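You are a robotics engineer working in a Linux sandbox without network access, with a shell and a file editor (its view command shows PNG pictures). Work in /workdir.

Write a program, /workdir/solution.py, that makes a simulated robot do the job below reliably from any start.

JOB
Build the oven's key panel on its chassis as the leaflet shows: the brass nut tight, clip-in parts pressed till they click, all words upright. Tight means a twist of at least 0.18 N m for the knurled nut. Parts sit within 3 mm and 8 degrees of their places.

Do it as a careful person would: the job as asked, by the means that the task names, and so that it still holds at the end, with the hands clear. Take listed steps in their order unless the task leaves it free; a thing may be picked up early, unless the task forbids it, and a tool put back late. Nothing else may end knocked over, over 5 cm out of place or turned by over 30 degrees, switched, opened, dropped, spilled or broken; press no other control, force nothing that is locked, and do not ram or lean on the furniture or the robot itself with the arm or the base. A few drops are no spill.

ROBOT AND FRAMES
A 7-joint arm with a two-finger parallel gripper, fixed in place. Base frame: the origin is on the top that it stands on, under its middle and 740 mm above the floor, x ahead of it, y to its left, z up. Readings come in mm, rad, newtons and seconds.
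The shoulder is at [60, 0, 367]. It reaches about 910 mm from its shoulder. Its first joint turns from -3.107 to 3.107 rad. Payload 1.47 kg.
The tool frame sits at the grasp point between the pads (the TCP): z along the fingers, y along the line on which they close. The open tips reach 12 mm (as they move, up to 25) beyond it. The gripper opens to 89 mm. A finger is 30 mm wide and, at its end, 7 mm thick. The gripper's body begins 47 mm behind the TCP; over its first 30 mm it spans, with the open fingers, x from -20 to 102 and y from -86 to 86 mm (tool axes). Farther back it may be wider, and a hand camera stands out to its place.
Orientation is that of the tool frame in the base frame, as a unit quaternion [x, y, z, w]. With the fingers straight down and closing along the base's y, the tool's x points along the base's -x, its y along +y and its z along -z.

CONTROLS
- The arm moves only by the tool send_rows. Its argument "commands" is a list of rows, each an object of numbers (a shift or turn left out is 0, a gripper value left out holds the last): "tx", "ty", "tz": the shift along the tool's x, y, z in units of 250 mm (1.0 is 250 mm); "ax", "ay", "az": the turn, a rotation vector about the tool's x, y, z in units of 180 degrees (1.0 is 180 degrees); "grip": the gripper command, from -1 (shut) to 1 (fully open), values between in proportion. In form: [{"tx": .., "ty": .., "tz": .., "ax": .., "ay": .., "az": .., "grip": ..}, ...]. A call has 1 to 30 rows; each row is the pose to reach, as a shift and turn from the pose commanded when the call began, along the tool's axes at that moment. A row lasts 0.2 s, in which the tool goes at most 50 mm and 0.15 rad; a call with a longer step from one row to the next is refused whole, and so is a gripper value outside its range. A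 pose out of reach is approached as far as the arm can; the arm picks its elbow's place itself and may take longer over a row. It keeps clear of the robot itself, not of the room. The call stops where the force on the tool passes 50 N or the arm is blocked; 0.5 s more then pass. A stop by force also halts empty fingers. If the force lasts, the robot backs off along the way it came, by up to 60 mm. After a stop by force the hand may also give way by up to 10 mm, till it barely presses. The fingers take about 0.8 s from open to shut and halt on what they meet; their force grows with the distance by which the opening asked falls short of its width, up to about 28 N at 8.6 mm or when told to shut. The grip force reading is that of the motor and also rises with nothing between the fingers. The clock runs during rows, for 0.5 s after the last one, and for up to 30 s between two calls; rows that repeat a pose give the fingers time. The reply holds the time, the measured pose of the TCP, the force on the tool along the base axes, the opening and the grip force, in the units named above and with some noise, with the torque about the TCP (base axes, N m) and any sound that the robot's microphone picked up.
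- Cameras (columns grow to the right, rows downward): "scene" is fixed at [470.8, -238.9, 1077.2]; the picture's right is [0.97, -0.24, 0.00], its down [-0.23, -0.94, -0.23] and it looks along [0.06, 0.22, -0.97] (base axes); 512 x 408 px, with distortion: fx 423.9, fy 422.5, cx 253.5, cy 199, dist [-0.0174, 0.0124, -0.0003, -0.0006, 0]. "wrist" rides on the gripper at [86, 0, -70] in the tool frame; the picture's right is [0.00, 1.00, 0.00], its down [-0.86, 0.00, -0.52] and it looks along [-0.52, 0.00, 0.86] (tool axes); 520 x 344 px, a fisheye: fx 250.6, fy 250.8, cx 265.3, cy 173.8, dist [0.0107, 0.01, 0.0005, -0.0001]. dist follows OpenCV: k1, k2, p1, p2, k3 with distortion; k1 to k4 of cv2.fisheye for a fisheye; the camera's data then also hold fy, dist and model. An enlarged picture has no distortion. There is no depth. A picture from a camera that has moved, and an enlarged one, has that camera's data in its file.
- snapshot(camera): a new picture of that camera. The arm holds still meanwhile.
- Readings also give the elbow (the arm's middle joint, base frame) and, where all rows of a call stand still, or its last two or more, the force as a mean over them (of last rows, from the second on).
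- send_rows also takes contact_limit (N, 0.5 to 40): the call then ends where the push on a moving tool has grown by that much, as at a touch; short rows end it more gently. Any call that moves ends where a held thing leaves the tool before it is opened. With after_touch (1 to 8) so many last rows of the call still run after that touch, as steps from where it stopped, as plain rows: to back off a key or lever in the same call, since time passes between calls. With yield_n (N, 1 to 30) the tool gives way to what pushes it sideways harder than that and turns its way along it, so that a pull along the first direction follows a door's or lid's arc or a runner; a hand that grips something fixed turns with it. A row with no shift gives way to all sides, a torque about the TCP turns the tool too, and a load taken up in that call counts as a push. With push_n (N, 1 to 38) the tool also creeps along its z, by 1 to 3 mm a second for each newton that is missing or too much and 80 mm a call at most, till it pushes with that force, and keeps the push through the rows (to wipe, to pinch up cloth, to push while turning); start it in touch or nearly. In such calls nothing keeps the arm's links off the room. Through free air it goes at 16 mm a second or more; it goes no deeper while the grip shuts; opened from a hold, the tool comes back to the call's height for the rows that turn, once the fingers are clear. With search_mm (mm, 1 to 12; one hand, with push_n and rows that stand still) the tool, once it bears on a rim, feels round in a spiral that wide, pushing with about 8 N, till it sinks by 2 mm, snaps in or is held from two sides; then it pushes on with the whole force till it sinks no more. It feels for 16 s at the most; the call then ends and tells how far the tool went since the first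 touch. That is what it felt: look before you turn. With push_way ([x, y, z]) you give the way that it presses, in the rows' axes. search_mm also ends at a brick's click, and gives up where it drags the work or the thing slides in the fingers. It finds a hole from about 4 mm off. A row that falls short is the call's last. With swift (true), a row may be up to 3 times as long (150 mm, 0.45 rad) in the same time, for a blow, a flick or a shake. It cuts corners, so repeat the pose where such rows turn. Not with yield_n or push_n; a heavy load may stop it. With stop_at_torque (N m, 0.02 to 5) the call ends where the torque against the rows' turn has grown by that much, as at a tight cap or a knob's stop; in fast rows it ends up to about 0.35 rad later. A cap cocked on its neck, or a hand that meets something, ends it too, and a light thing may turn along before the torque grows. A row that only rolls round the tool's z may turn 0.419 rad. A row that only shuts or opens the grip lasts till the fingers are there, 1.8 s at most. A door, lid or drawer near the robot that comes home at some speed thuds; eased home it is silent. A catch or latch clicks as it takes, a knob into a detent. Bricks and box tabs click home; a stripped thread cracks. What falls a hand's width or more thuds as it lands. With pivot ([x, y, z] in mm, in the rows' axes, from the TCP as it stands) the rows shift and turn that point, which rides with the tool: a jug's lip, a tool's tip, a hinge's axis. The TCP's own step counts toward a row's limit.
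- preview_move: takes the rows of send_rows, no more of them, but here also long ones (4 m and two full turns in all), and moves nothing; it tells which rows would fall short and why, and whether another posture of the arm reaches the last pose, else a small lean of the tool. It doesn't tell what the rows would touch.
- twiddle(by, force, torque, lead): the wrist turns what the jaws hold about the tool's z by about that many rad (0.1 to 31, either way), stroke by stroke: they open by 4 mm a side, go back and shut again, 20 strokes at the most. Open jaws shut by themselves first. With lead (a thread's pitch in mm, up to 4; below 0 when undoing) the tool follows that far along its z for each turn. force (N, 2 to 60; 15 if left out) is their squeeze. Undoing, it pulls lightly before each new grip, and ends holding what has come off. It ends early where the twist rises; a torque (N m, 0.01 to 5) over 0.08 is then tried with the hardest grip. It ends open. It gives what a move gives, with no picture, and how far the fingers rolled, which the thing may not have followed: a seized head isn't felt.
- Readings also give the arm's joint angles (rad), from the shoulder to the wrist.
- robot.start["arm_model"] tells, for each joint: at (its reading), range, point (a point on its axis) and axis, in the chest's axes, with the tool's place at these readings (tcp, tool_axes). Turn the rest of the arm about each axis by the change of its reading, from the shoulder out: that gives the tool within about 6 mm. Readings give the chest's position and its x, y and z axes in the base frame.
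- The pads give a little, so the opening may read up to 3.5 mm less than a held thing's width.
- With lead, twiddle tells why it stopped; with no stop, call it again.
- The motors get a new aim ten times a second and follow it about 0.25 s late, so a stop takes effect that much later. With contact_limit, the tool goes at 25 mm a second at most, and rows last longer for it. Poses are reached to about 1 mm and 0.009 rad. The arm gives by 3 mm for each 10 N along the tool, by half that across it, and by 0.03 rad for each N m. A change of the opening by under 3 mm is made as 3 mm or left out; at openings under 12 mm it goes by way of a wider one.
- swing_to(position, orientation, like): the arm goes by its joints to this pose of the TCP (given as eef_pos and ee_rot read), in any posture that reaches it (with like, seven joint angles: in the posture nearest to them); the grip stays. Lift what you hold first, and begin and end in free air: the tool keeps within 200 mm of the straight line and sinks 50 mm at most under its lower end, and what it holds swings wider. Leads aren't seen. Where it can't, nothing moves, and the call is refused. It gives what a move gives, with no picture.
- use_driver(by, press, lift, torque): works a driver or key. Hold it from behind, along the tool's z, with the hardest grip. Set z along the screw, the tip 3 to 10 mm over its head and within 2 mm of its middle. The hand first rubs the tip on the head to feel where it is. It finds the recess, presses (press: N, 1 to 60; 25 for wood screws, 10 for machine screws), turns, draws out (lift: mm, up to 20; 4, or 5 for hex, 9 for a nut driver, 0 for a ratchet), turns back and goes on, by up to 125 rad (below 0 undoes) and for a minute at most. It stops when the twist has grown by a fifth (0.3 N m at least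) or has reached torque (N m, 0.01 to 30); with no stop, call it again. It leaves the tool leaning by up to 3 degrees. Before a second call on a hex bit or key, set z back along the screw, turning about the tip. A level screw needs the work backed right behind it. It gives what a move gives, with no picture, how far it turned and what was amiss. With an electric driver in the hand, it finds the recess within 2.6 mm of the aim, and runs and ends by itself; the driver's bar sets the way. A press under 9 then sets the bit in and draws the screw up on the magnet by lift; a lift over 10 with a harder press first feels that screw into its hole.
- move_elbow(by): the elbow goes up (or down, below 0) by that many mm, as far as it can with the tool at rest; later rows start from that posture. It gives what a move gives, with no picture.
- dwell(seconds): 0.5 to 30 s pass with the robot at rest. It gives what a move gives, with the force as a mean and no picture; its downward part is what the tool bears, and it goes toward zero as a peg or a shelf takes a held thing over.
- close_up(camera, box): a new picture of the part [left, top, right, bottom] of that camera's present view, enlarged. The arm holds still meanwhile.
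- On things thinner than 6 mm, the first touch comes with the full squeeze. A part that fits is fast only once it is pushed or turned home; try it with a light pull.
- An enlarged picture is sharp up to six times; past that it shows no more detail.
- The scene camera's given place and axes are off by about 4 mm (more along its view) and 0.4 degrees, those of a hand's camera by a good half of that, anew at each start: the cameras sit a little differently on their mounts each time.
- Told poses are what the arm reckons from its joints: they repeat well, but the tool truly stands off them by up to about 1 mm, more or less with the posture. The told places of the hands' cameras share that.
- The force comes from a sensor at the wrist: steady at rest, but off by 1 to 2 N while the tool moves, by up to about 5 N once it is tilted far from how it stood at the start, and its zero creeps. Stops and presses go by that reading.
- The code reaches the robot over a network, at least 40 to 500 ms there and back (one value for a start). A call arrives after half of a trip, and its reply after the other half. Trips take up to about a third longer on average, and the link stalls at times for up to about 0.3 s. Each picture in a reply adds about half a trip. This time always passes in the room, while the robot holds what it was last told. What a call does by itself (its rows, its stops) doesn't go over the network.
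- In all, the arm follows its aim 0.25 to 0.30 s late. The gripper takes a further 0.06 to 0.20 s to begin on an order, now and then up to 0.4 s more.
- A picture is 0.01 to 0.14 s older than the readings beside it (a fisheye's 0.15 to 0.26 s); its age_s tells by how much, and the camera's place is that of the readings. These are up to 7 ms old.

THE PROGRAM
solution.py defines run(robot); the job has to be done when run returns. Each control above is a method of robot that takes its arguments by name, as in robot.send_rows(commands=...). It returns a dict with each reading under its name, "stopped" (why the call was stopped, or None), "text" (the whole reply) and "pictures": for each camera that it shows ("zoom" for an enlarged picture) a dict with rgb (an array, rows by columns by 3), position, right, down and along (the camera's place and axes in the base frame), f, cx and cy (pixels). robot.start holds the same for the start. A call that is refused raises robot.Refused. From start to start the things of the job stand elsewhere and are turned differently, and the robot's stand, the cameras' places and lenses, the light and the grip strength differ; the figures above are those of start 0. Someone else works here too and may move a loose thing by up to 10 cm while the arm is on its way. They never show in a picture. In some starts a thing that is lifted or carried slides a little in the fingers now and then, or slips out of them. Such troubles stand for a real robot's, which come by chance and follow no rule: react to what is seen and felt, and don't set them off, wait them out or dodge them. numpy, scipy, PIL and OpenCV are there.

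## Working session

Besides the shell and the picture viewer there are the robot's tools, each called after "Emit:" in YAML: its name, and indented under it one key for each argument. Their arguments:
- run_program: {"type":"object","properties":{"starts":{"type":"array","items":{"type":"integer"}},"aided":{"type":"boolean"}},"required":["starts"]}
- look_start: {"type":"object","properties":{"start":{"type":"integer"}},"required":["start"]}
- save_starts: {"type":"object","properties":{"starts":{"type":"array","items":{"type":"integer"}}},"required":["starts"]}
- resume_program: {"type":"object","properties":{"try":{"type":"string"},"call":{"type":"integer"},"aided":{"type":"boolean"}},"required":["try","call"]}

Start 0 reads:
time: 0.0
eef_pos: [446.7, -266.2, 299.8]
ee_rot: [0.001, 1.0, 0.001, 0.001]
wrist_force: [0.0, 0.0, 0.0]
ft_torque: [0.0, 0.0, 0.0]
opening: 88.9
grasp_force: 0.1
joint angles: [-0.438, 0.028, -0.166, 2.091, 0.007, 1.023, 2.534]
elbow: [109.9, -32.9, 659.0]
chest position: [-0.1, -0.1, 367.1]
chest axes: [[1.0, 0.0, 0.0], [0.0, 1.0, 0.0], [0.0, 0.0, 1.0]]
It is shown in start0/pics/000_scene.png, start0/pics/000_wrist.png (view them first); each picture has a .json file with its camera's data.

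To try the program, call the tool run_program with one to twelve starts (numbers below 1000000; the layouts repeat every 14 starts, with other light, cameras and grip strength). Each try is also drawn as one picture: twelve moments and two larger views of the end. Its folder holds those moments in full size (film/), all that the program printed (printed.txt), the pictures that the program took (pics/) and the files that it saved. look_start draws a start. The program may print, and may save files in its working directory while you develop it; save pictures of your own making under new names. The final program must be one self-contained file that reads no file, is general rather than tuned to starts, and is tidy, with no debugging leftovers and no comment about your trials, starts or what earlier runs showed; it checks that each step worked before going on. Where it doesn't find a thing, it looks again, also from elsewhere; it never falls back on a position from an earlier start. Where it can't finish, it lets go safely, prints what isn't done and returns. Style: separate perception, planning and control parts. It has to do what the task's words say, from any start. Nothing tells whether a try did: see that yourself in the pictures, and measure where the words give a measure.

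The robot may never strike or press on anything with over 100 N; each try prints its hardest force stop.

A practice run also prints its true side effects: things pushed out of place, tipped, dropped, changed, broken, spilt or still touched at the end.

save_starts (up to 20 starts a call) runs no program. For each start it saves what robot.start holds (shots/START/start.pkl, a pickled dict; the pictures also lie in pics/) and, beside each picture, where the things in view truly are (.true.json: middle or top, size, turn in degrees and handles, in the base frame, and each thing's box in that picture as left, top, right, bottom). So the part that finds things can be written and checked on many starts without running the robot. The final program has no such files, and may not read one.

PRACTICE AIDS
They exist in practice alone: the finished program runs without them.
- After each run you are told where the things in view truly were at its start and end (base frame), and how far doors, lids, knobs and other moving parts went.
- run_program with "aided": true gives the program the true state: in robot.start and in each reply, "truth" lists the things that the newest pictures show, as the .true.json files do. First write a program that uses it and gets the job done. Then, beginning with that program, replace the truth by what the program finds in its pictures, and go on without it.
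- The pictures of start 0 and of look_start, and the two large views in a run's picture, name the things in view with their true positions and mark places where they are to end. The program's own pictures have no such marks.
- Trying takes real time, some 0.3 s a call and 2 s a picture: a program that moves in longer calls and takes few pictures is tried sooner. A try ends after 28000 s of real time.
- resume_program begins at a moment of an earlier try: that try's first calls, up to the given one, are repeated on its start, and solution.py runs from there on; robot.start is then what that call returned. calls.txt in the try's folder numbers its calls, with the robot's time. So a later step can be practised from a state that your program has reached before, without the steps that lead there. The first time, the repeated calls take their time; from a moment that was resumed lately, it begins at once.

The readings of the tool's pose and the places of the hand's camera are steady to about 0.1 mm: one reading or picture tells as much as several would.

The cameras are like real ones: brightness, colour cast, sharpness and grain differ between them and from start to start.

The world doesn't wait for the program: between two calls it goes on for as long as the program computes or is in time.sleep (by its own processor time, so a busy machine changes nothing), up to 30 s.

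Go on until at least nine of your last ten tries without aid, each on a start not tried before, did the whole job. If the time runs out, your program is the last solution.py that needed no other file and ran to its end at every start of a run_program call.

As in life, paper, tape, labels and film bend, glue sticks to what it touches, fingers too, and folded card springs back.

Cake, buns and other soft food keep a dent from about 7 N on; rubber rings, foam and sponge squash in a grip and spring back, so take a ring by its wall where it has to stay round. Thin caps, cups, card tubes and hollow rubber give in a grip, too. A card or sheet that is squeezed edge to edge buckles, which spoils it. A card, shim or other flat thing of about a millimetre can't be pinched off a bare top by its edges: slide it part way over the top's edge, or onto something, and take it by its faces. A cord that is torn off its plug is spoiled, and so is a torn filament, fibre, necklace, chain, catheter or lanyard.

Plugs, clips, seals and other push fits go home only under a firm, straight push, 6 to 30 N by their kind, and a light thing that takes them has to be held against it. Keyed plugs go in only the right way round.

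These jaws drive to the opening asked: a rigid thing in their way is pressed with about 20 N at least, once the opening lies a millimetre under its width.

```bash
cd /workdir; ls -laR . | head -50; cat start0/pics/*.json; nproc; free -g; python3 -c "import cv2, numpy, scipy; print(cv2.__version__, numpy.__version__, scipy.__version__)"
```

```text
.:
total 16
drwxr-xr-x  4 agent agent 4096 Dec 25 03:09 .
drwxr-xr-x 22 root  root  4096 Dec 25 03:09 ..
drwxr-xr-x  2 agent agent 4096 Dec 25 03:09 pics
drwxr-xr-x  3 agent agent 4096 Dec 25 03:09 start0

./pics:
total 8
drwxr-xr-x 2 agent agent 4096 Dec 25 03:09 .
drwxr-xr-x 4 agent agent 4096 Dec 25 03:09 ..

./start0:
total 12
drwxr-xr-x 3 agent agent 4096 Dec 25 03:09 .
drwxr-xr-x 4 agent agent 4096 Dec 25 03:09 ..
drwxr-xr-x 2 agent agent 4096 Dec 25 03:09 pics

./start0/pics:
total 636
drwxr-xr-x 2 agent agent   4096 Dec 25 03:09 .
drwxr-xr-x 3 agent agent   4096 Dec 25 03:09 ..
-rw-r--r-- 1 agent agent    277 Jan  1  1970 000_scene.json
-rw-r--r-- 1 agent agent 353175 Jan  1  1970 000_scene.png
-rw-r--r-- 1 agent agent    269 Jan  1  1970 000_wrist.json
-rw-r--r-- 1 agent agent 276956 Jan  1  1970 000_wrist.png
{"position": [470.8, -238.9, 1077.2], "right": [0.9706, -0.2408, 0.0], "down": [-0.2344, -0.9445, -0.2301], "along": [0.0554, 0.2233, -0.9732], "f": 423.9, "cx": 253.5, "cy": 199.0, "fy": 422.5, "dist": [-0.0174, 0.0124, -0.0003, -0.0006, 0], "model": "radial", "age_s": 0.124}{"position": [361.0, -266.4, 370.4], "right": [0.0009, 1.0, -0.0002], "down": [0.8556, -0.0006, 0.5177], "along": [0.5177, -0.0006, -0.8556], "f": 250.6, "cx": 265.3, "cy": 173.8, "fy": 250.8, "dist": [0.0107, 0.01, 0.0005, -0.0001], "model": "fisheye", "age_s": 0.182}2
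               total        used        free      shared  buff/cache   available
Mem:               3           0           3           0           0           3
Swap:              0           0           0
4.12.0 2.3.5 1.16.1
```

View /workdir/start0/pics/000_scene.png

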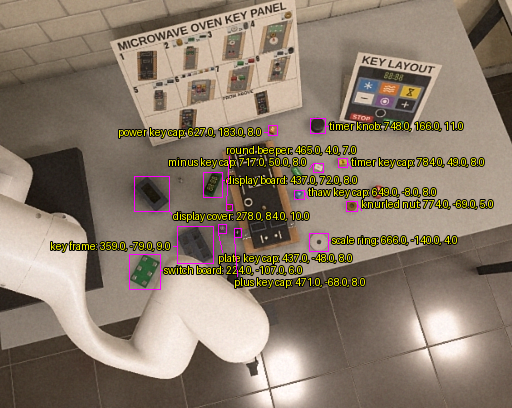

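View /workdir/start0/pics/000_wrist.png

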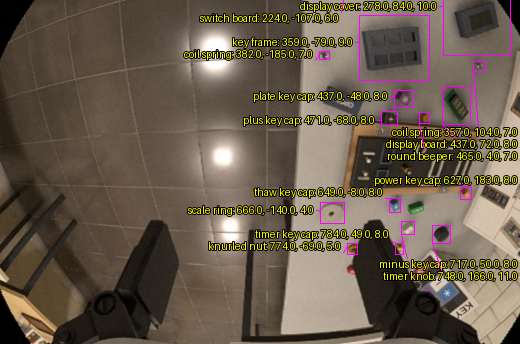

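Emit:
save_starts:
  starts: [0,1,2,3,4,5,6,7,8,9,10,11,12,13]

```text
shots/0: start.pkl, pics/000_scene.true.json, pics/000_wrist.true.json
shots/1: start.pkl, pics/000_scene.true.json, pics/000_wrist.true.json
shots/2: start.pkl, pics/000_scene.true.json, pics/000_wrist.true.json
shots/3: start.pkl, pics/000_scene.true.json, pics/000_wrist.true.json
shots/4: start.pkl, pics/000_scene.true.json, pics/000_wrist.true.json
shots/5: start.pkl, pics/000_scene.true.json, pics/000_wrist.true.json
shots/6: start.pkl, pics/000_scene.true.json, pics/000_wrist.true.json
shots/7: start.pkl, pics/000_scene.true.json, pics/000_wrist.true.json
shots/8: start.pkl, pics/000_scene.true.json, pics/000_wrist.true.json
shots/9: start.pkl, pics/000_scene.true.json, pics/000_wrist.true.json
start 10: the simulator could not run this start; take another
shots/11: start.pkl, pics/000_scene.true.json, pics/000_wrist.true.json
shots/12: start.pkl, pics/000_scene.true.json, pics/000_wrist.true.json
shots/13: start.pkl, pics/000_scene.true.json, pics/000_wrist.true.json
```

Emit:
look_start:
  start: 1

```text
time: 0.0
eef_pos: [527.2, 85.7, 255.3]
ee_rot: [0.001, 1.0, -0.001, 0.0]
wrist_force: [0.0, 0.0, 0.0]
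ft_torque: [0.0, 0.0, 0.0]
opening: 88.8
grasp_force: 0.0
joint angles: [-1.143, 0.675, 1.511, 2.086, -0.759, 1.141, -2.412]
elbow: [185.1, -147.0, 594.1]
chest position: [0.0, 0.2, 367.2]
chest axes: [[1.0, 0.0, 0.0], [0.0, 1.0, 0.0], [0.0, 0.0, 1.0]]
pictures: runs/002_start1/pics/000_scene.png, runs/002_start1/pics/000_wrist.png
```

```bash
cd /workdir; ls -R shots/0 runs; cat shots/0/pics/000_scene.true.json; echo; cat shots/0/pics/000_wrist.true.json; python3 -c "
import pickle
d=pickle.load(open('shots/0/start.pkl','rb'))
for k,v in d.items():
    if k!='pictures': print(k, v)
    else:
        for c,p in v.items(): print(c,{a:(b if a!='rgb' else b.shape) for a,b in p.items()})
"
```

```text
runs:
002_start1

runs/002_start1:
pics

runs/002_start1/pics:
000_scene.json
000_scene.png
000_wrist.json
000_wrist.png

shots/0:
pics
start.pkl

shots/0/pics:
000_scene.json
000_scene.png
000_scene.true.json
000_wrist.json
000_wrist.png
000_wrist.true.json
{"time_s": 0.0, "things": [{"name": "scale ring", "centre": [666.0, -140.0, 4.0], "size": [46.0, 46.0, 8.0], "yaw": -133.0, "tilt": 0, "foot_top_z": [0.0, 8.0], "box": [309, 233, 328, 251]}, {"name": "coil spring", "centre": [357.0, 104.0, 7.0], "size": [11.0, 11.0, 14.0], "yaw": -128.0, "tilt": 0, "foot_top_z": [0.0, 14.0]}, {"name": "coil spring", "centre": [382.0, -185.0, 7.0], "size": [11.0, 11.0, 14.0], "yaw": 143.0, "tilt": 0, "foot_top_z": [0.0, 14.0]}, {"name": "display board", "centre": [437.0, 72.0, 8.0], "size": [66.0, 28.0, 16.0], "yaw": 54.0, "tilt": 0, "foot_top_z": [0.0, 16.0], "box": [203, 172, 222, 197]}, {"name": "display cover", "centre": [278.0, 84.0, 10.0], "size": [84.0, 44.0, 20.0], "yaw": 118.0, "tilt": 0, "foot_top_z": [0.0, 20.0], "box": [134, 176, 169, 211]}, {"name": "switch board", "centre": [224.0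, -107.0, 6.0], "size": [72.0, 47.0, 12.0], "yaw": 50.0, "tilt": 0, "foot_top_z": [0.0, 12.0], "box": [129, 254, 160, 289]}, {"name": "key frame", "centre": [359.0, -79.0, 9.0], "size": [88.0, 58.0, 18.0], "yaw": 104.0, "tilt": 0, "foot_top_z": [0.0, 18.0], "box": [177, 226, 213, 263]}, {"name": "thaw key cap", "centre": [649.0, -8.0, 8.0], "size": [20.0, 14.0, 16.0], "yaw": -150.0, "tilt": 0, "foot_top_z": [0.0, 16.0], "box": [294, 190, 304, 199]}, {"name": "power key cap", "centre": [627.0, 183.0, 8.0], "size": [20.0, 14.0, 16.0], "yaw": 52.0, "tilt": 0, "foot_top_z": [0.0, 16.0], "box": [268, 125, 277, 135]}, {"name": "timer key cap", "centre": [784.0, 49.0, 8.0], "size": [20.0, 14.0, 16.0], "yaw": -6.0, "tilt": 0, "foot_top_z": [0.0, 16.0], "box": [338, 158, 347, 167]}, {"name": "minus key cap", "centre": [717.0, 50.0, 8.0], "size": [20.0, 14.0, 16.0], "yaw": 141.0, "tilt": 0, "foot_top_z": [0.0, 16.0], "box": [313, 163, 323, 172]}, {"name": "plate key cap", "centre": [437.0, -48.0, 8.0], "size": [20.0, 14.0, 16.0], "yaw": -118.0, "tilt": 0, "foot_top_z": [0.0, 16.0], "box": [218, 224, 226, 233]}, {"name": "plus key cap", "centre": [471.0, -68.0, 8.0], "size": [20.0, 14.0, 16.0], "yaw": -94.0, "tilt": 0, "foot_top_z": [0.0, 16.0], "box": [234, 228, 241, 237]}, {"name": "round beeper", "centre": [465.0, 4.0, 7.0], "size": [14.0, 14.0, 13.0], "yaw": -56.0, "tilt": 0, "foot_top_z": [0.0, 13.0], "box": [226, 204, 232, 210]}, {"name": "knurled nut", "centre": [774.0, -69.0, 5.0], "size": [26.0, 26.0, 9.0], "yaw": -44.0, "tilt": 0, "foot_top_z": [0.0, 9.0], "box": [346, 201, 357, 211]}, {"name": "timer knob", "centre": [748.0, 166.0, 11.0], "size": [37.0, 37.0, 21.0], "yaw": -39.0, "tilt": 0, "foot_top_z": [0.0, 21.0], "box": [310, 118, 325, 133]}]}
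{"time_s": 0.0, "things": [{"name": "scale ring", "centre": [666.0, -140.0, 4.0], "size": [46.0, 46.0, 8.0], "yaw": -133.0, "tilt": 0, "foot_top_z": [0.0, 8.0], "box": [320, 202, 344, 223]}, {"name": "coil spring", "centre": [357.0, 104.0, 7.0], "size": [11.0, 11.0, 14.0], "yaw": -128.0, "tilt": 0, "foot_top_z": [0.0, 14.0], "box": [473, 61, 484, 71]}, {"name": "coil spring", "centre": [382.0, -185.0, 7.0], "size": [11.0, 11.0, 14.0], "yaw": 143.0, "tilt": 0, "foot_top_z": [0.0, 14.0], "box": [319, 51, 329, 59]}, {"name": "display board", "centre": [437.0, 72.0, 8.0], "size": [66.0, 28.0, 16.0], "yaw": 54.0, "tilt": 0, "foot_top_z": [0.0, 16.0], "box": [442, 86, 470, 124]}, {"name": "display cover", "centre": [278.0, 84.0, 10.0], "size": [84.0, 44.0, 20.0], "yaw": 118.0, "tilt": 0, "foot_top_z": [0.0, 20.0], "box": [443, -19, 510, 55]}, {"name": "switch board", "centre": [224.0, -107.0, 6.0], "size": [72.0, 47.0, 12.0], "yaw": 50.0, "tilt": 0, "foot_top_z": [0.0, 12.0], "box": [345, -75, 414, -9]}, {"name": "key frame", "centre": [359.0, -79.0, 9.0], "size": [88.0, 58.0, 18.0], "yaw": 104.0, "tilt": 0, "foot_top_z": [0.0, 18.0], "box": [359, 15, 429, 80]}, {"name": "thaw key cap", "centre": [649.0, -8.0, 8.0], "size": [20.0, 14.0, 16.0], "yaw": -150.0, "tilt": 0, "foot_top_z": [0.0, 16.0], "box": [389, 198, 400, 212]}, {"name": "power key cap", "centre": [627.0, 183.0, 8.0], "size": [20.0, 14.0, 16.0], "yaw": 52.0, "tilt": 0, "foot_top_z": [0.0, 16.0], "box": [460, 187, 471, 199]}, {"name": "timer key cap", "centre": [784.0, 49.0, 8.0], "size": [20.0, 14.0, 16.0], "yaw": -6.0, "tilt": 0, "foot_top_z": [0.0, 16.0], "box": [395, 243, 403, 254]}, {"name": "minus key cap", "centre": [717.0, 50.0, 8.0], "size": [20.0, 14.0, 16.0], "yaw": 141.0, "tilt": 0, "foot_top_z": [0.0,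 16.0], "box": [401, 221, 414, 234]}, {"name": "plate key cap", "centre": [437.0, -48.0, 8.0], "size": [20.0, 14.0, 16.0], "yaw": -118.0, "tilt": 0, "foot_top_z": [0.0, 16.0], "box": [394, 90, 412, 107]}, {"name": "plus key cap", "centre": [471.0, -68.0, 8.0], "size": [20.0, 14.0, 16.0], "yaw": -94.0, "tilt": 0, "foot_top_z": [0.0, 16.0], "box": [381, 111, 397, 125]}, {"name": "round beeper", "centre": [465.0, 4.0, 7.0], "size": [14.0, 14.0, 13.0], "yaw": -56.0, "tilt": 0, "foot_top_z": [0.0, 13.0], "box": [419, 112, 429, 123]}, {"name": "knurled nut", "centre": [774.0, -69.0, 5.0], "size": [26.0, 26.0, 9.0], "yaw": -44.0, "tilt": 0, "foot_top_z": [0.0, 9.0], "box": [347, 243, 357, 254]}, {"name": "timer knob", "centre": [748.0, 166.0, 11.0], "size": [37.0, 37.0, 21.0], "yaw": -39.0, "tilt": 0, "foot_top_z": [0.0, 21.0], "box": [432, 225, 450, 243]}]}stopped None
text time: 0.0
eef_pos: [446.7, -266.2, 299.8]
ee_rot: [0.001, 1.0, 0.001, 0.001]
wrist_force: [0.0, 0.0, 0.0]
ft_torque: [0.0, 0.0, 0.0]
opening: 88.9
grasp_force: 0.1
joint angles: [-0.438, 0.028, -0.166, 2.091, 0.007, 1.023, 2.534]
elbow: [109.9, -32.9, 659.0]
chest position: [-0.1, -0.1, 367.1]
chest axes: [[1.0, 0.0, 0.0], [0.0, 1.0, 0.0], [0.0, 0.0, 1.0]]
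time 0.0
eef_pos [446.7, -266.2, 299.8]
ee_rot [0.001, 1.0, 0.001, 0.001]
wrist_force [0.0, 0.0, 0.0]
ft_torque [0.0, 0.0, 0.0]
opening 88.9
grasp_force 0.1
joint angles [-0.438, 0.028, -0.166, 2.091, 0.007, 1.023, 2.534]
elbow [109.9, -32.9, 659.0]
chest position [-0.1, -0.1, 367.1]
chest axes [[1.0, 0.0, 0.0], [0.0, 1.0, 0.0], [0.0, 0.0, 1.0]]
scene {'position': array([ 470.8, -238.9, 1077.2]), 'right': array([ 0.9706, -0.2408,  0.    ]), 'down': array([-0.2344, -0.9445, -0.2301]), 'along': array([ 0.0554,  0.2233, -0.9732]), 'f': 423.9, 'cx': 253.5, 'cy': 199.0, 'fy': 422.5, 'dist': array([-0.0174,  0.0124, -0.0003, -0.0006,  0.    ]), 'model': 'radial', 'age_s': 0.124, 'rgb': (408, 512, 3)}
wrist {'position': array([ 361. , -266.4,  370.4]), 'right': array([ 9.e-04,  1.e+00, -2.e-04]), 'down': array([ 8.556e-01, -6.000e-04,  5.177e-01]), 'along': array([ 5.177e-01, -6.000e-04, -8.556e-01]), 'f': 250.6, 'cx': 265.3, 'cy': 173.8, 'fy': 250.8, 'dist': array([ 0.0107,  0.01  ,  0.0005, -0.0001]), 'model': 'fisheye', 'age_s': 0.182, 'rgb': (344, 520, 3)}
arm_model {'at': [-0.43878, 0.02723, -0.16598, 2.09073, 0.00733, 1.02329, 2.53422], 'range': [[-3.05433, 3.05433], [-2.02458, 2.05949], [-3.05433, 3.05433], [-0.05236, 3.15905], [-3.05433, 3.05433], [-1.65806, 3.10669], [-3.05433, 3.05433]], 'point': [[60.0, 0.0, 0.0], [60.0, 0.0, 0.0], [67.2, -3.4, 292.9], [110.4, -33.2, 291.5], [383.9, -222.9, 179.7], [383.9, -222.9, 179.7], [446.4, -266.2, 82.7]], 'axis': [[0.0, 0.0, 1.0], [0.4249, 0.9052, 0.0], [0.0246, -0.0115, 0.9996], [0.5685, 0.8226, -0.0045], [0.7014, -0.4876, -0.5199], [0.5717, 0.8205, 0.0017], [0.0016, 0.001, -1.0]], 'slides': [False, False, False, False, False, False, False], 'tcp': [446.7, -266.1, -67.1], 'tool_axes': [[-1.0, 0.0012, -0.0016], [0.0012, 1.0, 0.001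], [0.0016, 0.001, -1.0]]}
```

View /workdir/runs/002_start1/pics/000_scene.png

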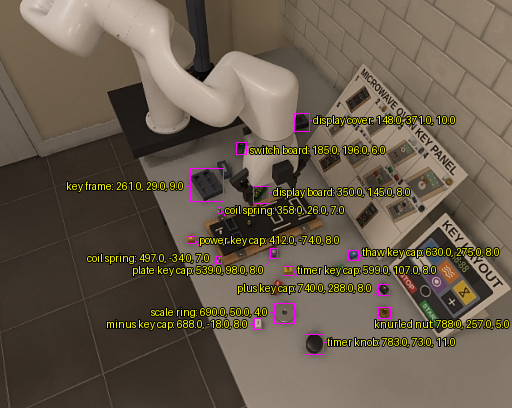

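View /workdir/runs/002_start1/pics/000_wrist.png

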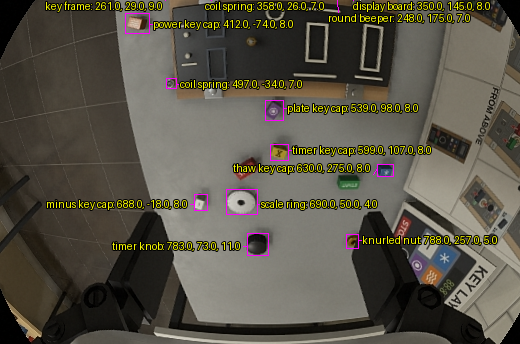

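```bash
cd /workdir; mkdir -p v; python3 -c "
import pickle,cv2,numpy as np,json
ims=[];ws=[]
for s in [0,1,2,3,4,5,6,7,8,9,11,12,13]:
    d=pickle.load(open(f'shots/{s}/start.pkl','rb'))
    p=d['pictures']['scene']; w=d['pictures']['wrist']
    print(s,d['eef_pos'],d['ee_rot'],p['position'],p['along'],p['f'],p['rgb'].shape,w['rgb'].shape,w['f'],w['cx'],w['cy'],w['dist'],w['position'], d['chest position'])
    im=p['rgb'][:,:,::-1].copy(); cv2.putText(im,str(s),(5,20),0,0.7,(0,255,255),2); ims.append(cv2.resize(im,(512,408)))
    im=w['rgb'][:,:,::-1].copy(); cv2.putText(im,str(s),(5,20),0,0.7,(0,255,255),2); ws.append(cv2.resize(im,(520,344)))
    t=json.load(open(f'shots/{s}/pics/000_scene.true.json'))
    print([ (x['name'],x['centre'][:2]) for x in t['things']])
ims+= [np.zeros_like(ims[0])]*3; ws+=[np.zeros_like(ws[0])]*3
cv2.imwrite('v/sc.png',np.vstack([np.hstack(ims[i*4:i*4+4]) for i in range(4)]))
cv2.imwrite('v/wr.png',np.vstack([np.hstack(ws[i*4:i*4+4]) for i in range(4)]))
"
```

```text
0 [446.7, -266.2, 299.8] [0.001, 1.0, 0.001, 0.001] [ 470.8 -238.9 1077.2] [ 0.0554  0.2233 -0.9732] 423.9 (408, 512, 3) (344, 520, 3) 250.6 265.3 173.8 [ 0.0107  0.01    0.0005 -0.0001] [ 361.  -266.4  370.4] [-0.1, -0.1, 367.1]
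[('scale ring', [666.0, -140.0]), ('coil spring', [357.0, 104.0]), ('coil spring', [382.0, -185.0]), ('display board', [437.0, 72.0]), ('display cover', [278.0, 84.0]), ('switch board', [224.0, -107.0]), ('key frame', [359.0, -79.0]), ('thaw key cap', [649.0, -8.0]), ('power key cap', [627.0, 183.0]), ('timer key cap', [784.0, 49.0]), ('minus key cap', [717.0, 50.0]), ('plate key cap', [437.0, -48.0]), ('plus key cap', [471.0, -68.0]), ('round beeper', [465.0, 4.0]), ('knurled nut', [774.0, -69.0]), ('timer knob', [748.0, 166.0])]
1 [527.2, 85.7, 255.3] [0.001, 1.0, -0.001, 0.0] [1023.  -184.   964.9] [-0.5524  0.2614 -0.7916] 439.1 (408, 512, 3) (344, 520, 3) 250.6 265.3 173.8 [ 0.0107  0.01    0.0005 -0.0001] [441.1  86.1 326.3] [0.0, 0.2, 367.2]
[('scale ring', [690.0, 50.0]), ('coil spring', [497.0, -34.0]), ('coil spring', [358.0, 26.0]), ('display board', [350.0, 145.0]), ('display cover', [148.0, 371.0]), ('switch board', [185.0, 196.0]), ('key frame', [261.0, 29.0]), ('thaw key cap', [630.0, 275.0]), ('power key cap', [412.0, -74.0]), ('timer key cap', [599.0, 107.0]), ('minus key cap', [688.0, -18.0]), ('plate key cap', [539.0, 98.0]), ('plus key cap', [740.0, 288.0]), ('round beeper', [248.0, 175.0]), ('knurled nut', [788.0, 257.0]), ('timer knob', [783.0, 73.0])]
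2 [408.2, -141.3, 330.5] [0.0, 1.0, 0.0, 0.0] [1264.7 -223.9  700. ] [-0.6892  0.3346 -0.6427] 478.9 (408, 512, 3) (344, 520, 3) 250.6 265.3 173.8 [ 0.0107  0.01    0.0005 -0.0001] [ 322.1 -141.3  401.4] [-0.1, -0.0, 366.8]
[('scale ring', [778.0, 80.0]), ('coil spring', [592.0, -25.0]), ('coil spring', [265.0, -105.0]), ('display board', [482.0, 227.0]), ('display cover', [286.0, 65.0]), ('switch board', [240.0, 167.0]), ('key frame', [192.0, -24.0]), ('thaw key cap', [611.0, 153.0]), ('power key cap', [351.0, 142.0]), ('timer key cap', [637.0, -87.0]), ('minus key cap', [621.0, 23.0]), ('plate key cap', [760.0, 190.0]), ('plus key cap', [583.0, 71.0]), ('round beeper', [423.0, 17.0]), ('knurled nut', [772.0, -70.0]), ('timer knob', [678.0, 232.0])]
3 [443.9, 140.8, 302.3] [0.0, 1.0, 0.0, 0.0] [ 927.  -248.3  959.3] [-0.3561  0.39   -0.8492] 478.5 (408, 512, 3) (344, 520, 3) 250.6 265.3 173.8 [ 0.0107  0.01    0.0005 -0.0001] [358.1 140.6 373.4] [0.1, -0.1, 367.1]
[('scale ring', [636.0, 56.0]), ('coil spring', [330.0, 130.0]), ('coil spring', [528.0, 102.0]), ('display board', [167.0, -26.0]), ('display cover', [157.0, 258.0]), ('switch board', [162.0, 120.0]), ('key frame', [277.0, 253.0]), ('thaw key cap', [352.0, 198.0]), ('power key cap', [735.0, 52.0]), ('timer key cap', [605.0, 211.0]), ('minus key cap', [681.0, 183.0]), ('plate key cap', [438.0, 308.0]), ('plus key cap', [747.0, 160.0]), ('round beeper', [234.0, -45.0]), ('knurled nut', [754.0, 274.0]), ('timer knob', [574.0, -55.0])]
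4 [309.4, 259.5, 262.9] [0.0, 1.0, 0.0, 0.0] [ 550.8 -206.  1109.4] [-0.0031  0.1274 -0.9918] 442.4 (408, 512, 3) (344, 520, 3) 250.6 265.3 173.8 [ 0.0107  0.01    0.0005 -0.0001] [223.6 259.6 334.1] [0.1, 0.0, 367.2]
[('scale ring', [305.0, -63.0]), ('coil spring', [408.0, 120.0]), ('coil spring', [277.0, -158.0]), ('display board', [323.0, 122.0]), ('display cover', [375.0, 16.0]), ('switch board', [177.0, 184.0]), ('key frame', [220.0, 39.0]), ('thaw key cap', [771.0, 2.0]), ('power key cap', [772.0, 57.0]), ('timer key cap', [847.0, 3.0]), ('minus key cap', [741.0, 163.0]), ('plate key cap', [800.0, -138.0]), ('plus key cap', [673.0, -152.0]), ('round beeper', [599.0, -62.0]), ('knurled nut', [583.0, 196.0]), ('timer knob', [680.0, -38.0])]
5 [389.9, 146.9, 344.4] [0.0, 1.0, 0.0, 0.0] [1160.1 -179.4  874. ] [-0.6108  0.1149 -0.7834] 463.3 (408, 512, 3) (344, 520, 3) 250.6 265.3 173.8 [ 0.0107  0.01    0.0005 -0.0001] [304.4 147.  415.2] [-0.1, 0.1, 366.9]
[('scale ring', [748.0, -48.0]), ('coil spring', [157.0, -139.0]), ('coil spring', [541.0, -79.0]), ('display board', [180.0, 237.0]), ('display cover', [282.0, 19.0]), ('switch board', [252.0, 99.0]), ('key frame', [277.0, -87.0]), ('thaw key cap', [743.0, 16.0]), ('power key cap', [357.0, -132.0]), ('timer key cap', [588.0, -6.0]), ('minus key cap', [584.0, -49.0]), ('plate key cap', [333.0, 91.0]), ('plus key cap', [653.0, 42.0]), ('round beeper', [447.0, -183.0]), ('knurled nut', [596.0, 96.0]), ('timer knob', [841.0, -149.0])]
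6 [492.6, -206.7, 273.8] [0.0, 1.0, 0.0, 0.001] [ 746.8 -243.8 1075. ] [-0.1933  0.3251 -0.9257] 463.3 (408, 512, 3) (344, 520, 3) 250.6 265.3 173.8 [ 0.0107  0.01    0.0005 -0.0001] [ 407.  -206.8  344.4] [0.0, 0.1, 366.9]
[('scale ring', [598.0, -28.0]), ('coil spring', [324.0, 43.0]), ('coil spring', [173.0, 48.0]), ('display board', [457.0, 285.0]), ('display cover', [189.0, 179.0]), ('switch board', [301.0, 190.0]), ('key frame', [312.0, -29.0]), ('thaw key cap', [688.0, 110.0]), ('power key cap', [804.0, 299.0]), ('timer key cap', [599.0, 197.0]), ('minus key cap', [707.0, 56.0]), ('plate key cap', [804.0, 206.0]), ('plus key cap', [760.0, 97.0]), ('round beeper', [403.0, -80.0]), ('knurled nut', [559.0, 271.0]), ('timer knob', [708.0, 200.0])]
7 [437.3, -225.7, 287.3] [0.001, 1.0, 0.0, 0.0] [ 433.1 -212.1 1125.9] [ 0.0593  0.2315 -0.971 ] 454.9 (408, 512, 3) (344, 520, 3) 250.6 265.3 173.8 [ 0.0107  0.01    0.0005 -0.0001] [ 352.  -225.6  358.2] [0.0, 0.0, 367.0]
[('scale ring', [664.0, -10.0]), ('coil spring', [403.0, 161.0]), ('coil spring', [516.0, 227.0]), ('display board', [322.0, 6.0]), ('display cover', [264.0, 214.0]), ('switch board', [295.0, 111.0]), ('key frame', [174.0, -46.0]), ('thaw key cap', [765.0, 65.0]), ('power key cap', [589.0, -87.0]), ('timer key cap', [597.0, 123.0]), ('minus key cap', [755.0, 24.0]), ('plate key cap', [625.0, 49.0]), ('plus key cap', [400.0, 83.0]), ('round beeper', [275.0, -65.0]), ('knurled nut', [745.0, 154.0]), ('timer knob', [682.0, 152.0])]
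8 [275.8, 311.1, 277.2] [0.0, 1.0, 0.0, 0.0] [ 464.4 -258.6 1065.8] [ 0.0996  0.329  -0.9391] 473.8 (408, 512, 3) (344, 520, 3) 250.6 265.3 173.8 [ 0.0107  0.01    0.0005 -0.0001] [190.3 310.7 348.3] [0.0, -0.1, 367.0]
[('scale ring', [861.0, 30.0]), ('coil spring', [598.0, 247.0]), ('coil spring', [242.0, 66.0]), ('display board', [410.0, 32.0]), ('display cover', [222.0, 147.0]), ('switch board', [379.0, -65.0]), ('key frame', [217.0, 268.0]), ('thaw key cap', [502.0, 245.0]), ('power key cap', [748.0, 100.0]), ('timer key cap', [642.0, 278.0]), ('minus key cap', [822.0, 127.0]), ('plate key cap', [676.0, -60.0]), ('plus key cap', [775.0, 25.0]), ('round beeper', [353.0, -133.0]), ('knurled nut', [711.0, 42.0]), ('timer knob', [660.0, 117.0])]
9 [452.1, -99.3, 312.5] [-0.001, 1.0, 0.001, 0.0] [ 773.7 -200.3 1062.8] [-0.2329  0.3015 -0.9246] 421.7 (408, 512, 3) (344, 520, 3) 250.6 265.3 173.8 [ 0.0107  0.01    0.0005 -0.0001] [366.3 -99.7 383.4] [0.1, 0.0, 366.9]
[('scale ring', [742.0, 180.0]), ('coil spring', [214.0, 212.0]), ('coil spring', [294.0, 61.0]), ('display board', [380.0, 216.0]), ('display cover', [242.0, 291.0]), ('switch board', [413.0, 124.0]), ('key frame', [285.0, 162.0]), ('thaw key cap', [774.0, -23.0]), ('power key cap', [436.0, -42.0]), ('timer key cap', [568.0, -47.0]), ('minus key cap', [813.0, 27.0]), ('plate key cap', [772.0, 301.0]), ('plus key cap', [726.0, -9.0]), ('round beeper', [489.0, 269.0]), ('knurled nut', [821.0, 167.0]), ('timer knob', [741.0, 55.0])]
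11 [410.1, 214.7, 324.1] [0.0, 1.0, 0.0, 0.0] [ 525.9 -503.9 1056.4] [ 0.0032  0.2856 -0.9583] 457.1 (408, 512, 3) (344, 520, 3) 250.6 265.3 173.8 [ 0.0107  0.01    0.0005 -0.0001] [324.6 215.2 395.1] [-0.0, -0.1, 367.1]
[('scale ring', [853.0, -190.0]), ('coil spring', [224.0, -150.0]), ('coil spring', [189.0, -288.0]), ('display board', [91.0, -253.0]), ('display cover', [272.0, -92.0]), ('switch board', [418.0, -373.0]), ('key frame', [267.0, -211.0]), ('thaw key cap', [784.0, -299.0]), ('power key cap', [700.0, -266.0]), ('timer key cap', [469.0, -24.0]), ('minus key cap', [664.0, -53.0]), ('plate key cap', [529.0, -132.0]), ('plus key cap', [703.0, -159.0]), ('round beeper', [672.0, -329.0]), ('knurled nut', [791.0, -248.0]), ('timer knob', [584.0, -163.0])]
12 [454.3, 116.8, 311.1] [0.002, 1.0, 0.002, 0.001] [ 756.6 -195.1 1103.1] [-0.1501  0.2708 -0.9509] 429.9 (408, 512, 3) (344, 520, 3) 250.6 265.3 173.8 [ 0.0107  0.01    0.0005 -0.0001] [368.5 116.9 381.8] [0.1, -0.2, 367.0]
[('scale ring', [867.0, 112.0]), ('coil spring', [259.0, 270.0]), ('coil spring', [515.0, -55.0]), ('display board', [247.0, 66.0]), ('display cover', [354.0, 256.0]), ('switch board', [353.0, 66.0]), ('key frame', [211.0, -45.0]), ('thaw key cap', [639.0, 165.0]), ('power key cap', [599.0, 33.0]), ('timer key cap', [607.0, -73.0]), ('minus key cap', [656.0, 293.0]), ('plate key cap', [750.0, 290.0]), ('plus key cap', [687.0, -46.0]), ('round beeper', [151.0, 29.0]), ('knurled nut', [689.0, 33.0]), ('timer knob', [716.0, 147.0])]
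13 [458.0, 72.5, 310.7] [0.002, 1.0, 0.001, 0.001] [1426.4 -170.4  754.5] [-0.7543  0.179  -0.6316] 461.3 (408, 512, 3) (344, 520, 3) 250.6 265.3 173.8 [ 0.0107  0.01    0.0005 -0.0001] [372.3  73.1 381.6] [-0.0, 0.1, 367.0]
[('scale ring', [701.0, -116.0]), ('coil spring', [181.0, 13.0]), ('coil spring', [432.0, 59.0]), ('display board', [392.0, 186.0]), ('display cover', [250.0, 232.0]), ('switch board', [516.0, -122.0]), ('key frame', [325.0, 95.0]), ('thaw key cap', [657.0, 133.0]), ('power key cap', [742.0, 180.0]), ('timer key cap', [726.0, 9.0]), ('minus key cap', [878.0, 32.0]), ('plate key cap', [811.0, 33.0]), ('plus key cap', [738.0, -31.0]), ('round beeper', [647.0, 50.0]), ('knurled nut', [843.0, 179.0]), ('timer knob', [660.0, -23.0])]
```

View /workdir/v/sc.png

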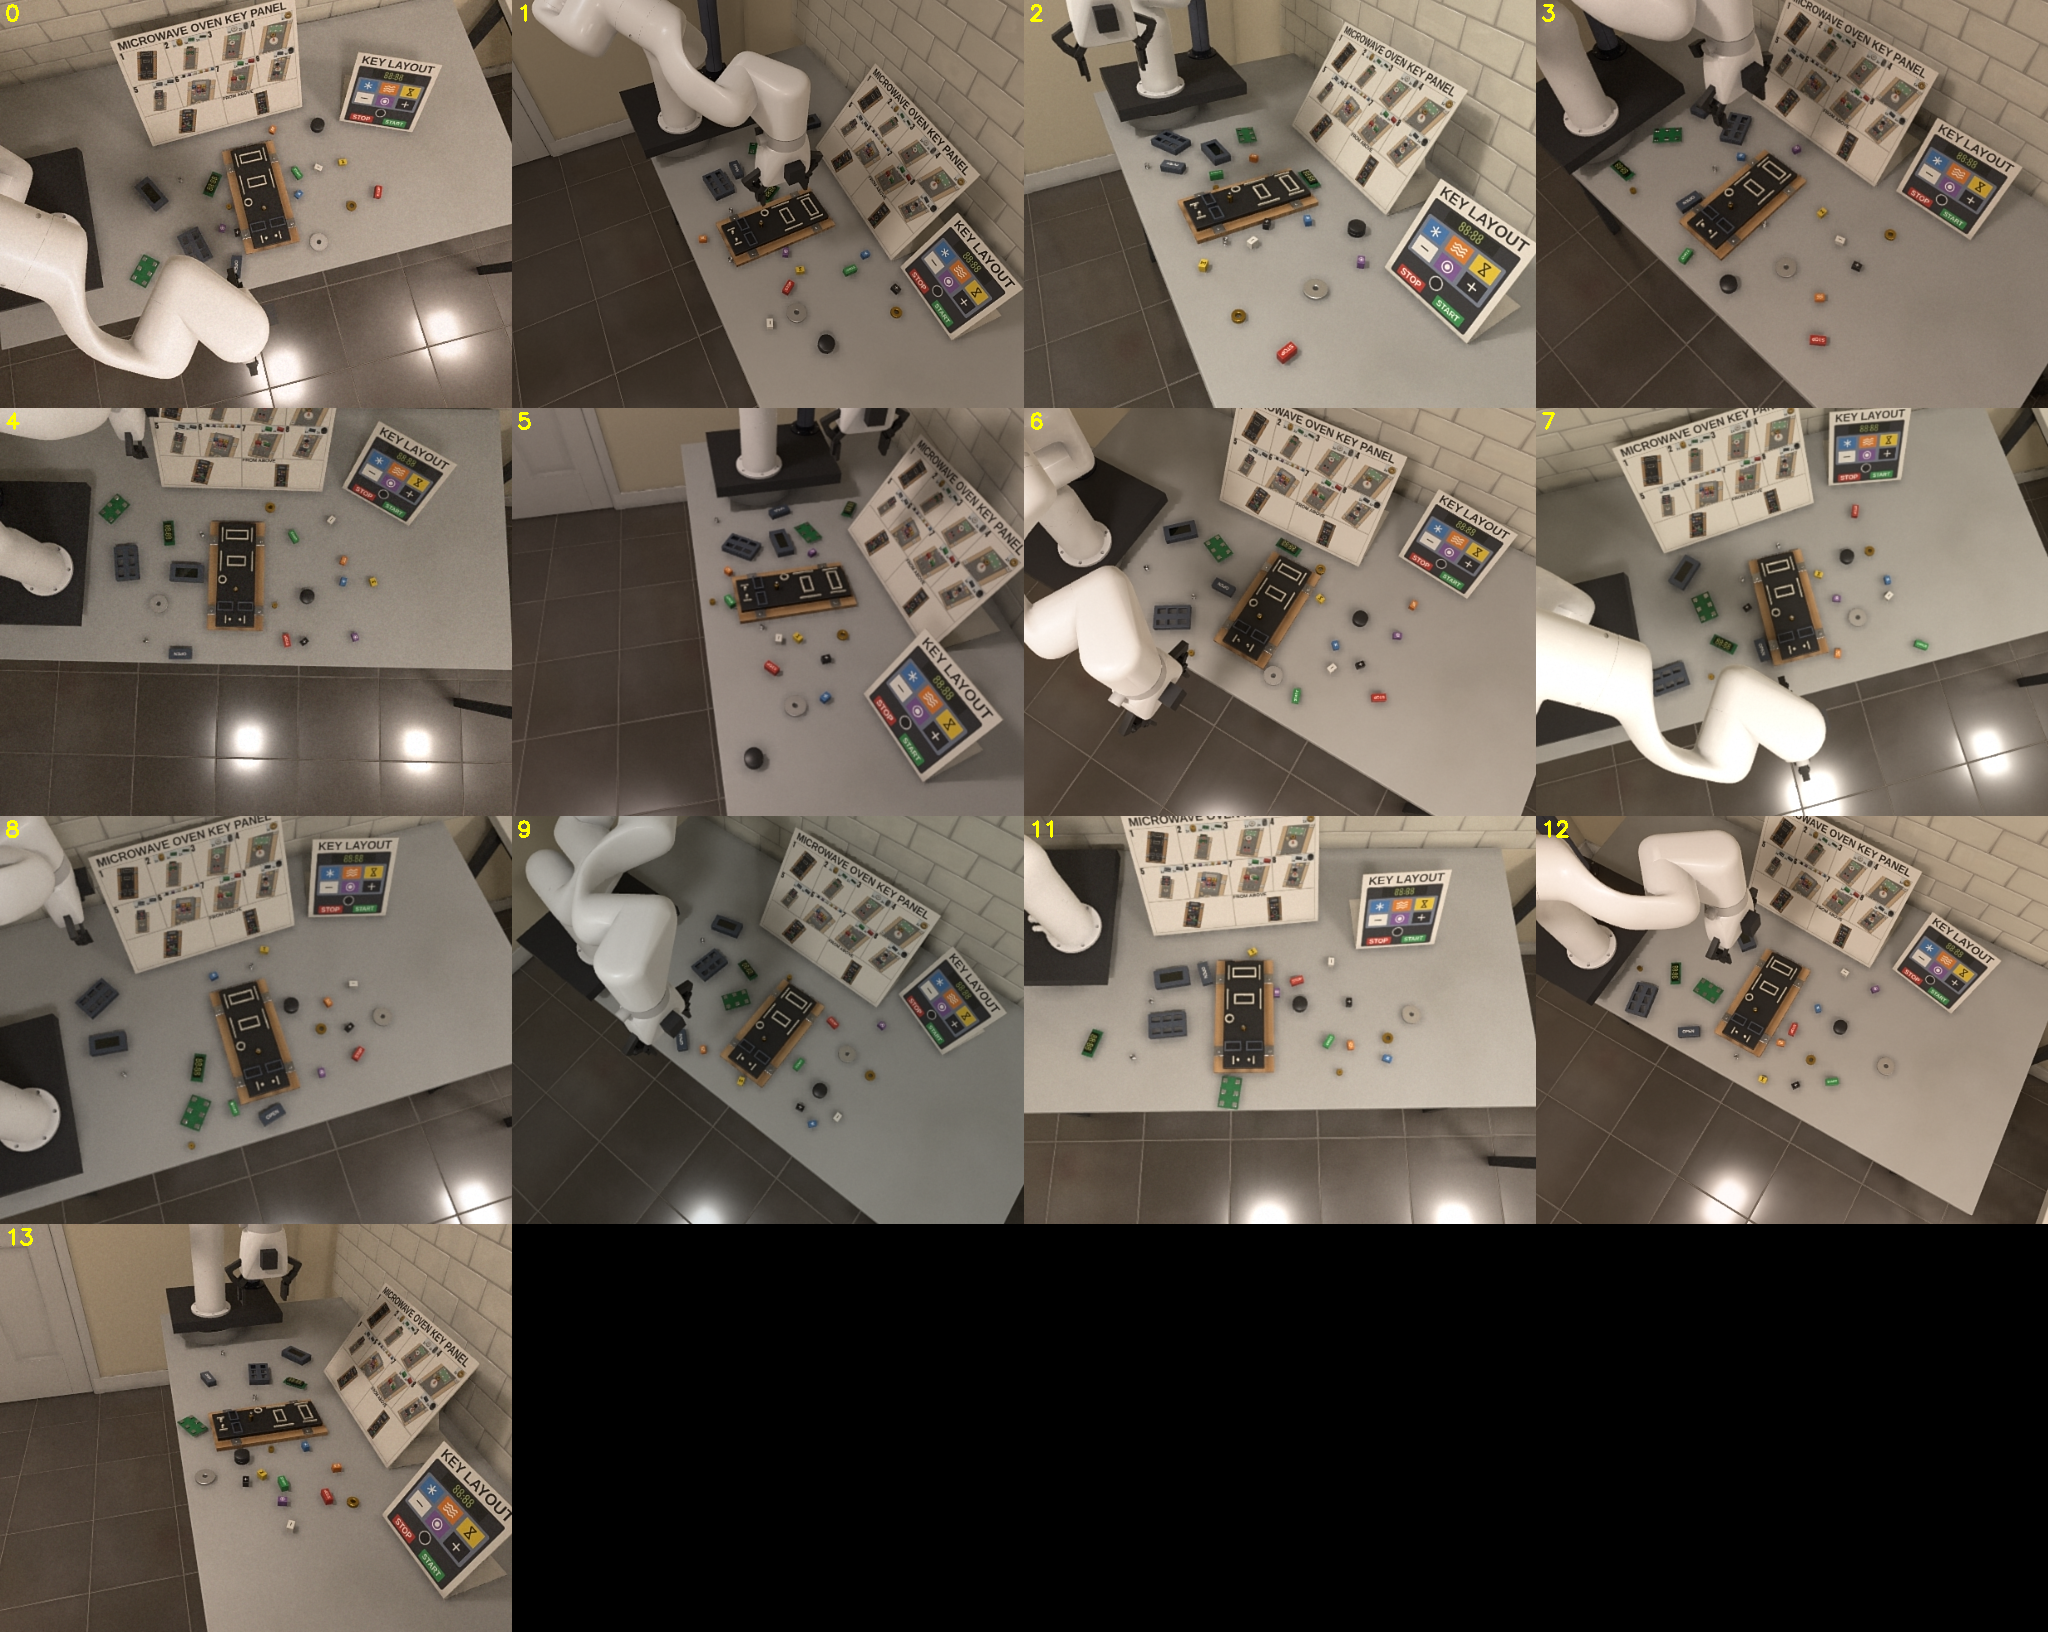

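```bash
cd /workdir; cat > solution.py <<'EOF'
import numpy as np, cv2
from scipy.spatial.transform import Rotation as R
def save(name, r, cam='zoom'):
    cv2.imwrite(name+'.png', r['pictures'][cam]['rgb'][:,:,::-1])
def run(robot):
    print([a for a in dir(robot) if not a.startswith('_')])
    print(robot.start.get('truth'))
    r = robot.close_up(camera='scene', box=[105,0,310,150]); print(r['text']); save('leaf_all', r)
    print({k:(v if k!='rgb' else v.shape) for k,v in r['pictures']['zoom'].items()})
    for i,(x,y) in enumerate([(125,30),(165,20),(205,12),(240,5),(135,70),(175,60),(215,50),(250,40),(160,90),(230,75)]):
        r = robot.close_up(camera='scene', box=[x-5,y,x+65,y+56]); save('leaf_%d'%i, r)
    r = robot.close_up(camera='scene', box=[330,45,450,140]); save('layout', r)
    r = robot.close_up(camera='scene', box=[190,135,340,255]); save('chassis', r)
    print(r.keys())
EOF
```

```text
(no output)
```

Emit:
run_program:
  starts: [0]
  aided: true

```text
start 0: the program ran to its end; ended at 3 s after 13 calls; force stops 0; side effects: none; picture: runs/003_start0/film.png
truly, at the start (base frame, mm): scale ring middle [666.0, -140.0, 4.0], turned -133.0 degrees; coil spring middle [357.0, 104.0, 7.0], turned -128.0 degrees; coil spring middle [382.0, -185.0, 7.0], turned 143.0 degrees; display board middle [437.0, 72.0, 8.0], turned 54.0 degrees; display cover middle [278.0, 84.0, 10.0], turned 118.0 degrees; switch board middle [224.0, -107.0, 6.0], turned 50.0 degrees; key frame middle [359.0, -79.0, 9.0], turned 104.0 degrees; thaw key cap middle [649.0, -8.0, 8.0], turned -150.0 degrees; power key cap middle [627.0, 183.0, 8.0], turned 52.0 degrees; timer key cap middle [784.0, 49.0, 8.0], turned -6.0 degrees; minus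 key cap middle [717.0, 50.0, 8.0], turned 141.0 degrees; plate key cap middle [437.0, -48.0, 8.0], turned -118.0 degrees; plus key cap middle [471.0, -68.0, 8.0], turned -94.0 degrees; round beeper middle [465.0, 4.0, 7.0], turned -56.0 degrees; knurled nut middle [774.0, -69.0, 5.0], turned -44.0 degrees; timer knob middle [748.0, 166.0, 11.0], turned -39.0 degrees
truly, at the end (base frame, mm): scale ring middle [666.0, -140.0, 4.0], turned -133.0 degrees; coil spring middle [357.0, 104.0, 7.0], turned -128.0 degrees; coil spring middle [382.0, -185.0, 7.0], turned 143.0 degrees; display board middle [437.0, 72.0, 8.0], turned 54.0 degrees; display cover middle [278.0, 84.0, 10.0], turned 118.0 degrees; switch board middle [224.0, -107.0, 6.0], turned 50.0 degrees; key frame middle [359.0, -79.0, 9.0], turned 104.0 degrees; thaw key cap middle [649.0, -8.0, 8.0], turned -150.0 degrees; power key cap middle [627.0, 183.0, 8.0], turned 52.0 degrees; timer key cap middle [784.0, 49.0, 8.0], turned -6.0 degrees; minus key cap middle [717.0, 50.0, 8.0], turned 141.0 degrees; plate key cap middle [437.0, -48.0, 8.0], turned -118.0 degrees; plus key cap middle [471.0, -68.0, 8.0], turned -94.0 degrees; round beeper middle [465.0, 4.0, 7.0], turned -56.0 degrees; knurled nut middle [774.0, -69.0, 5.0], turned -44.0 degrees; timer knob middle [748.0, 166.0, 11.0], turned -39.0 degrees
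': -133.0, 'tilt': 0, 'foot_top_z': [0.0, 8.0]}, {'name': 'coil spring', 'centre': [357.0, 104.0, 7.0], 'size': [11.0, 11.0, 14.0], 'yaw': -128.0, 'tilt': 0, 'foot_top_z': [0.0, 14.0]}, {'name': 'coil spring', 'centre': [382.0, -185.0, 7.0], 'size': [11.0, 11.0, 14.0], 'yaw': 143.0, 'tilt': 0, 'foot_top_z': [0.0, 14.0]}, {'name': 'display board', 'centre': [437.0, 72.0, 8.0], 'size': [66.0, 28.0, 16.0], 'yaw': 54.0, 'tilt': 0, 'foot_top_z': [0.0, 16.0]}, {'name': 'display cover', 'centre': [278.0, 84.0, 10.0], 'size': [84.0, 44.0, 20.0], 'yaw': 118.0, 'tilt': 0, 'foot_top_z': [0.0, 20.0]}, {'name': 'switch board', 'centre': [224.0, -107.0, 6.0], 'size': [72.0, 47.0, 12.0], 'yaw': 50.0, 'tilt': 0, 'foot_top_z': [0.0, 12.0]}, {'name': 'key frame', 'centre': [359.0, -79.0, 9.0], 'size': [88.0, 58.0, 18.0], 'yaw': 104.0, 'tilt': 0, 'foot_top_z': [0.0, 18.0]}, {'name': 'thaw key cap', 'centre': [649.0, -8.0, 8.0], 'size': [20.0, 14.0, 16.0], 'yaw': -150.0, 'tilt': 0, 'foot_top_z': [0.0, 16.0]}, {'name': 'power key cap', 'centre': [627.0, 183.0, 8.0], 'size': [20.0, 14.0, 16.0], 'yaw': 52.0, 'tilt': 0, 'foot_top_z': [0.0, 16.0]}, {'name': 'timer key cap', 'centre': [784.0, 49.0, 8.0], 'size': [20.0, 14.0, 16.0], 'yaw': -6.0, 'tilt': 0, 'foot_top_z': [0.0, 16.0]}, {'name': 'minus key cap', 'centre': [717.0, 50.0, 8.0], 'size': [20.0, 14.0, 16.0], 'yaw': 141.0, 'tilt': 0, 'foot_top_z': [0.0, 16.0]}, {'name': 'plate key cap', 'centre': [437.0, -48.0, 8.0], 'size': [20.0, 14.0, 16.0], 'yaw': -118.0, 'tilt': 0, 'foot_top_z': [0.0, 16.0]}, {'name': 'plus key cap', 'centre': [471.0, -68.0, 8.0], 'size': [20.0, 14.0, 16.0], 'yaw': -94.0, 'tilt': 0, 'foot_top_z': [0.0, 16.0]}, {'name': 'round beeper', 'centre': [465.0, 4.0, 7.0], 'size': [14.0, 14.0, 13.0], 'yaw': -56.0, 'tilt': 0, 'foot_top_z':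 [0.0, 13.0]}, {'name': 'knurled nut', 'centre': [774.0, -69.0, 5.0], 'size': [26.0, 26.0, 9.0], 'yaw': -44.0, 'tilt': 0, 'foot_top_z': [0.0, 9.0]}, {'name': 'timer knob', 'centre': [748.0, 166.0, 11.0], 'size': [37.0, 37.0, 21.0], 'yaw': -39.0, 'tilt': 0, 'foot_top_z': [0.0, 21.0]}]
2.49 times; it has an f, cx and cy of its own
{'position': array([ 470.8, -238.9, 1077.2]), 'right': array([ 0.9706, -0.2408,  0.    ]), 'down': array([-0.2344, -0.9445, -0.2301]), 'along': array([ 0.0554,  0.2233, -0.9732]), 'f': 1054.6, 'cx': 370.6, 'cy': 515.2, 'age_s': 0.124, 'rgb': (410, 512, 3)}
dict_keys(['stopped', 'text', '3.40 times; it has an f, cx and cy of its own', 'truth', 'pictures'])
```

```bash
cd /workdir; ls -R runs/003_start0; cat runs/003_start0/printed.txt | cut -c1-600; cat runs/003_start0/calls.txt
```

```text
runs/003_start0:
calls.txt
chassis.png
film
film.png
layout.png
leaf_0.png
leaf_1.png
leaf_2.png
leaf_3.png
leaf_4.png
leaf_5.png
leaf_6.png
leaf_7.png
leaf_8.png
leaf_9.png
leaf_all.png
pics
printed.txt
solution.py

runs/003_start0/film:
00_0s.png
01_0s.png
02_0s.png
03_0s.png
04_0s.png
05_0s.png
06_3s.png
07_3s.png
08_3s.png
09_3s.png
10_3s.png
11_3s.png

runs/003_start0/pics:
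000_scene.json
000_scene.png
000_wrist.json
000_wrist.png
001_zoom.json
001_zoom.png
002_zoom.json
002_zoom.png
003_zoom.json
003_zoom.png
004_zoom.json
004_zoom.png
005_zoom.json
005_zoom.png
006_zoom.json
006_zoom.png
007_zoom.json
007_zoom.png
008_zoom.json
008_zoom.png
009_zoom.json
009_zoom.png
010_zoom.json
010_zoom.png
011_zoom.json
011_zoom.png
012_zoom.json
012_zoom.png
013_zoom.json
013_zoom.png
['Refused', 'start']
[{'name': 'scale ring', 'centre': [666.0, -140.0, 4.0], 'size': [46.0, 46.0, 8.0], 'yaw': -133.0, 'tilt': 0, 'foot_top_z': [0.0, 8.0]}, {'name': 'coil spring', 'centre': [357.0, 104.0, 7.0], 'size': [11.0, 11.0, 14.0], 'yaw': -128.0, 'tilt': 0, 'foot_top_z': [0.0, 14.0]}, {'name': 'coil spring', 'centre': [382.0, -185.0, 7.0], 'size': [11.0, 11.0, 14.0], 'yaw': 143.0, 'tilt': 0, 'foot_top_z': [0.0, 14.0]}, {'name': 'display board', 'centre': [437.0, 72.0, 8.0], 'size': [66.0, 28.0, 16.0], 'yaw': 54.0, 'tilt': 0, 'foot_top_z': [0.0, 16.0]}, {'name': 'display cover', 'centre': [278.0, 84.0, 10.0
2.49 times; it has an f, cx and cy of its own
{'position': array([ 470.8, -238.9, 1077.2]), 'right': array([ 0.9706, -0.2408,  0.    ]), 'down': array([-0.2344, -0.9445, -0.2301]), 'along': array([ 0.0554,  0.2233, -0.9732]), 'f': 1054.6, 'cx': 370.6, 'cy': 515.2, 'age_s': 0.124, 'rgb': (410, 512, 3)}
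dict_keys(['stopped', 'text', '3.40 times; it has an f, cx and cy of its own', 'truth', 'pictures'])
1 0.1 s close_up
2 0.3 s close_up
3 0.6 s close_up
4 0.8 s close_up
5 1.1 s close_up
6 1.3 s close_up
7 1.7 s close_up
8 2.0 s close_up
9 2.2 s close_up
10 2.5 s close_up
11 2.7 s close_up
12 3.0 s close_up
13 3.2 s close_up
```

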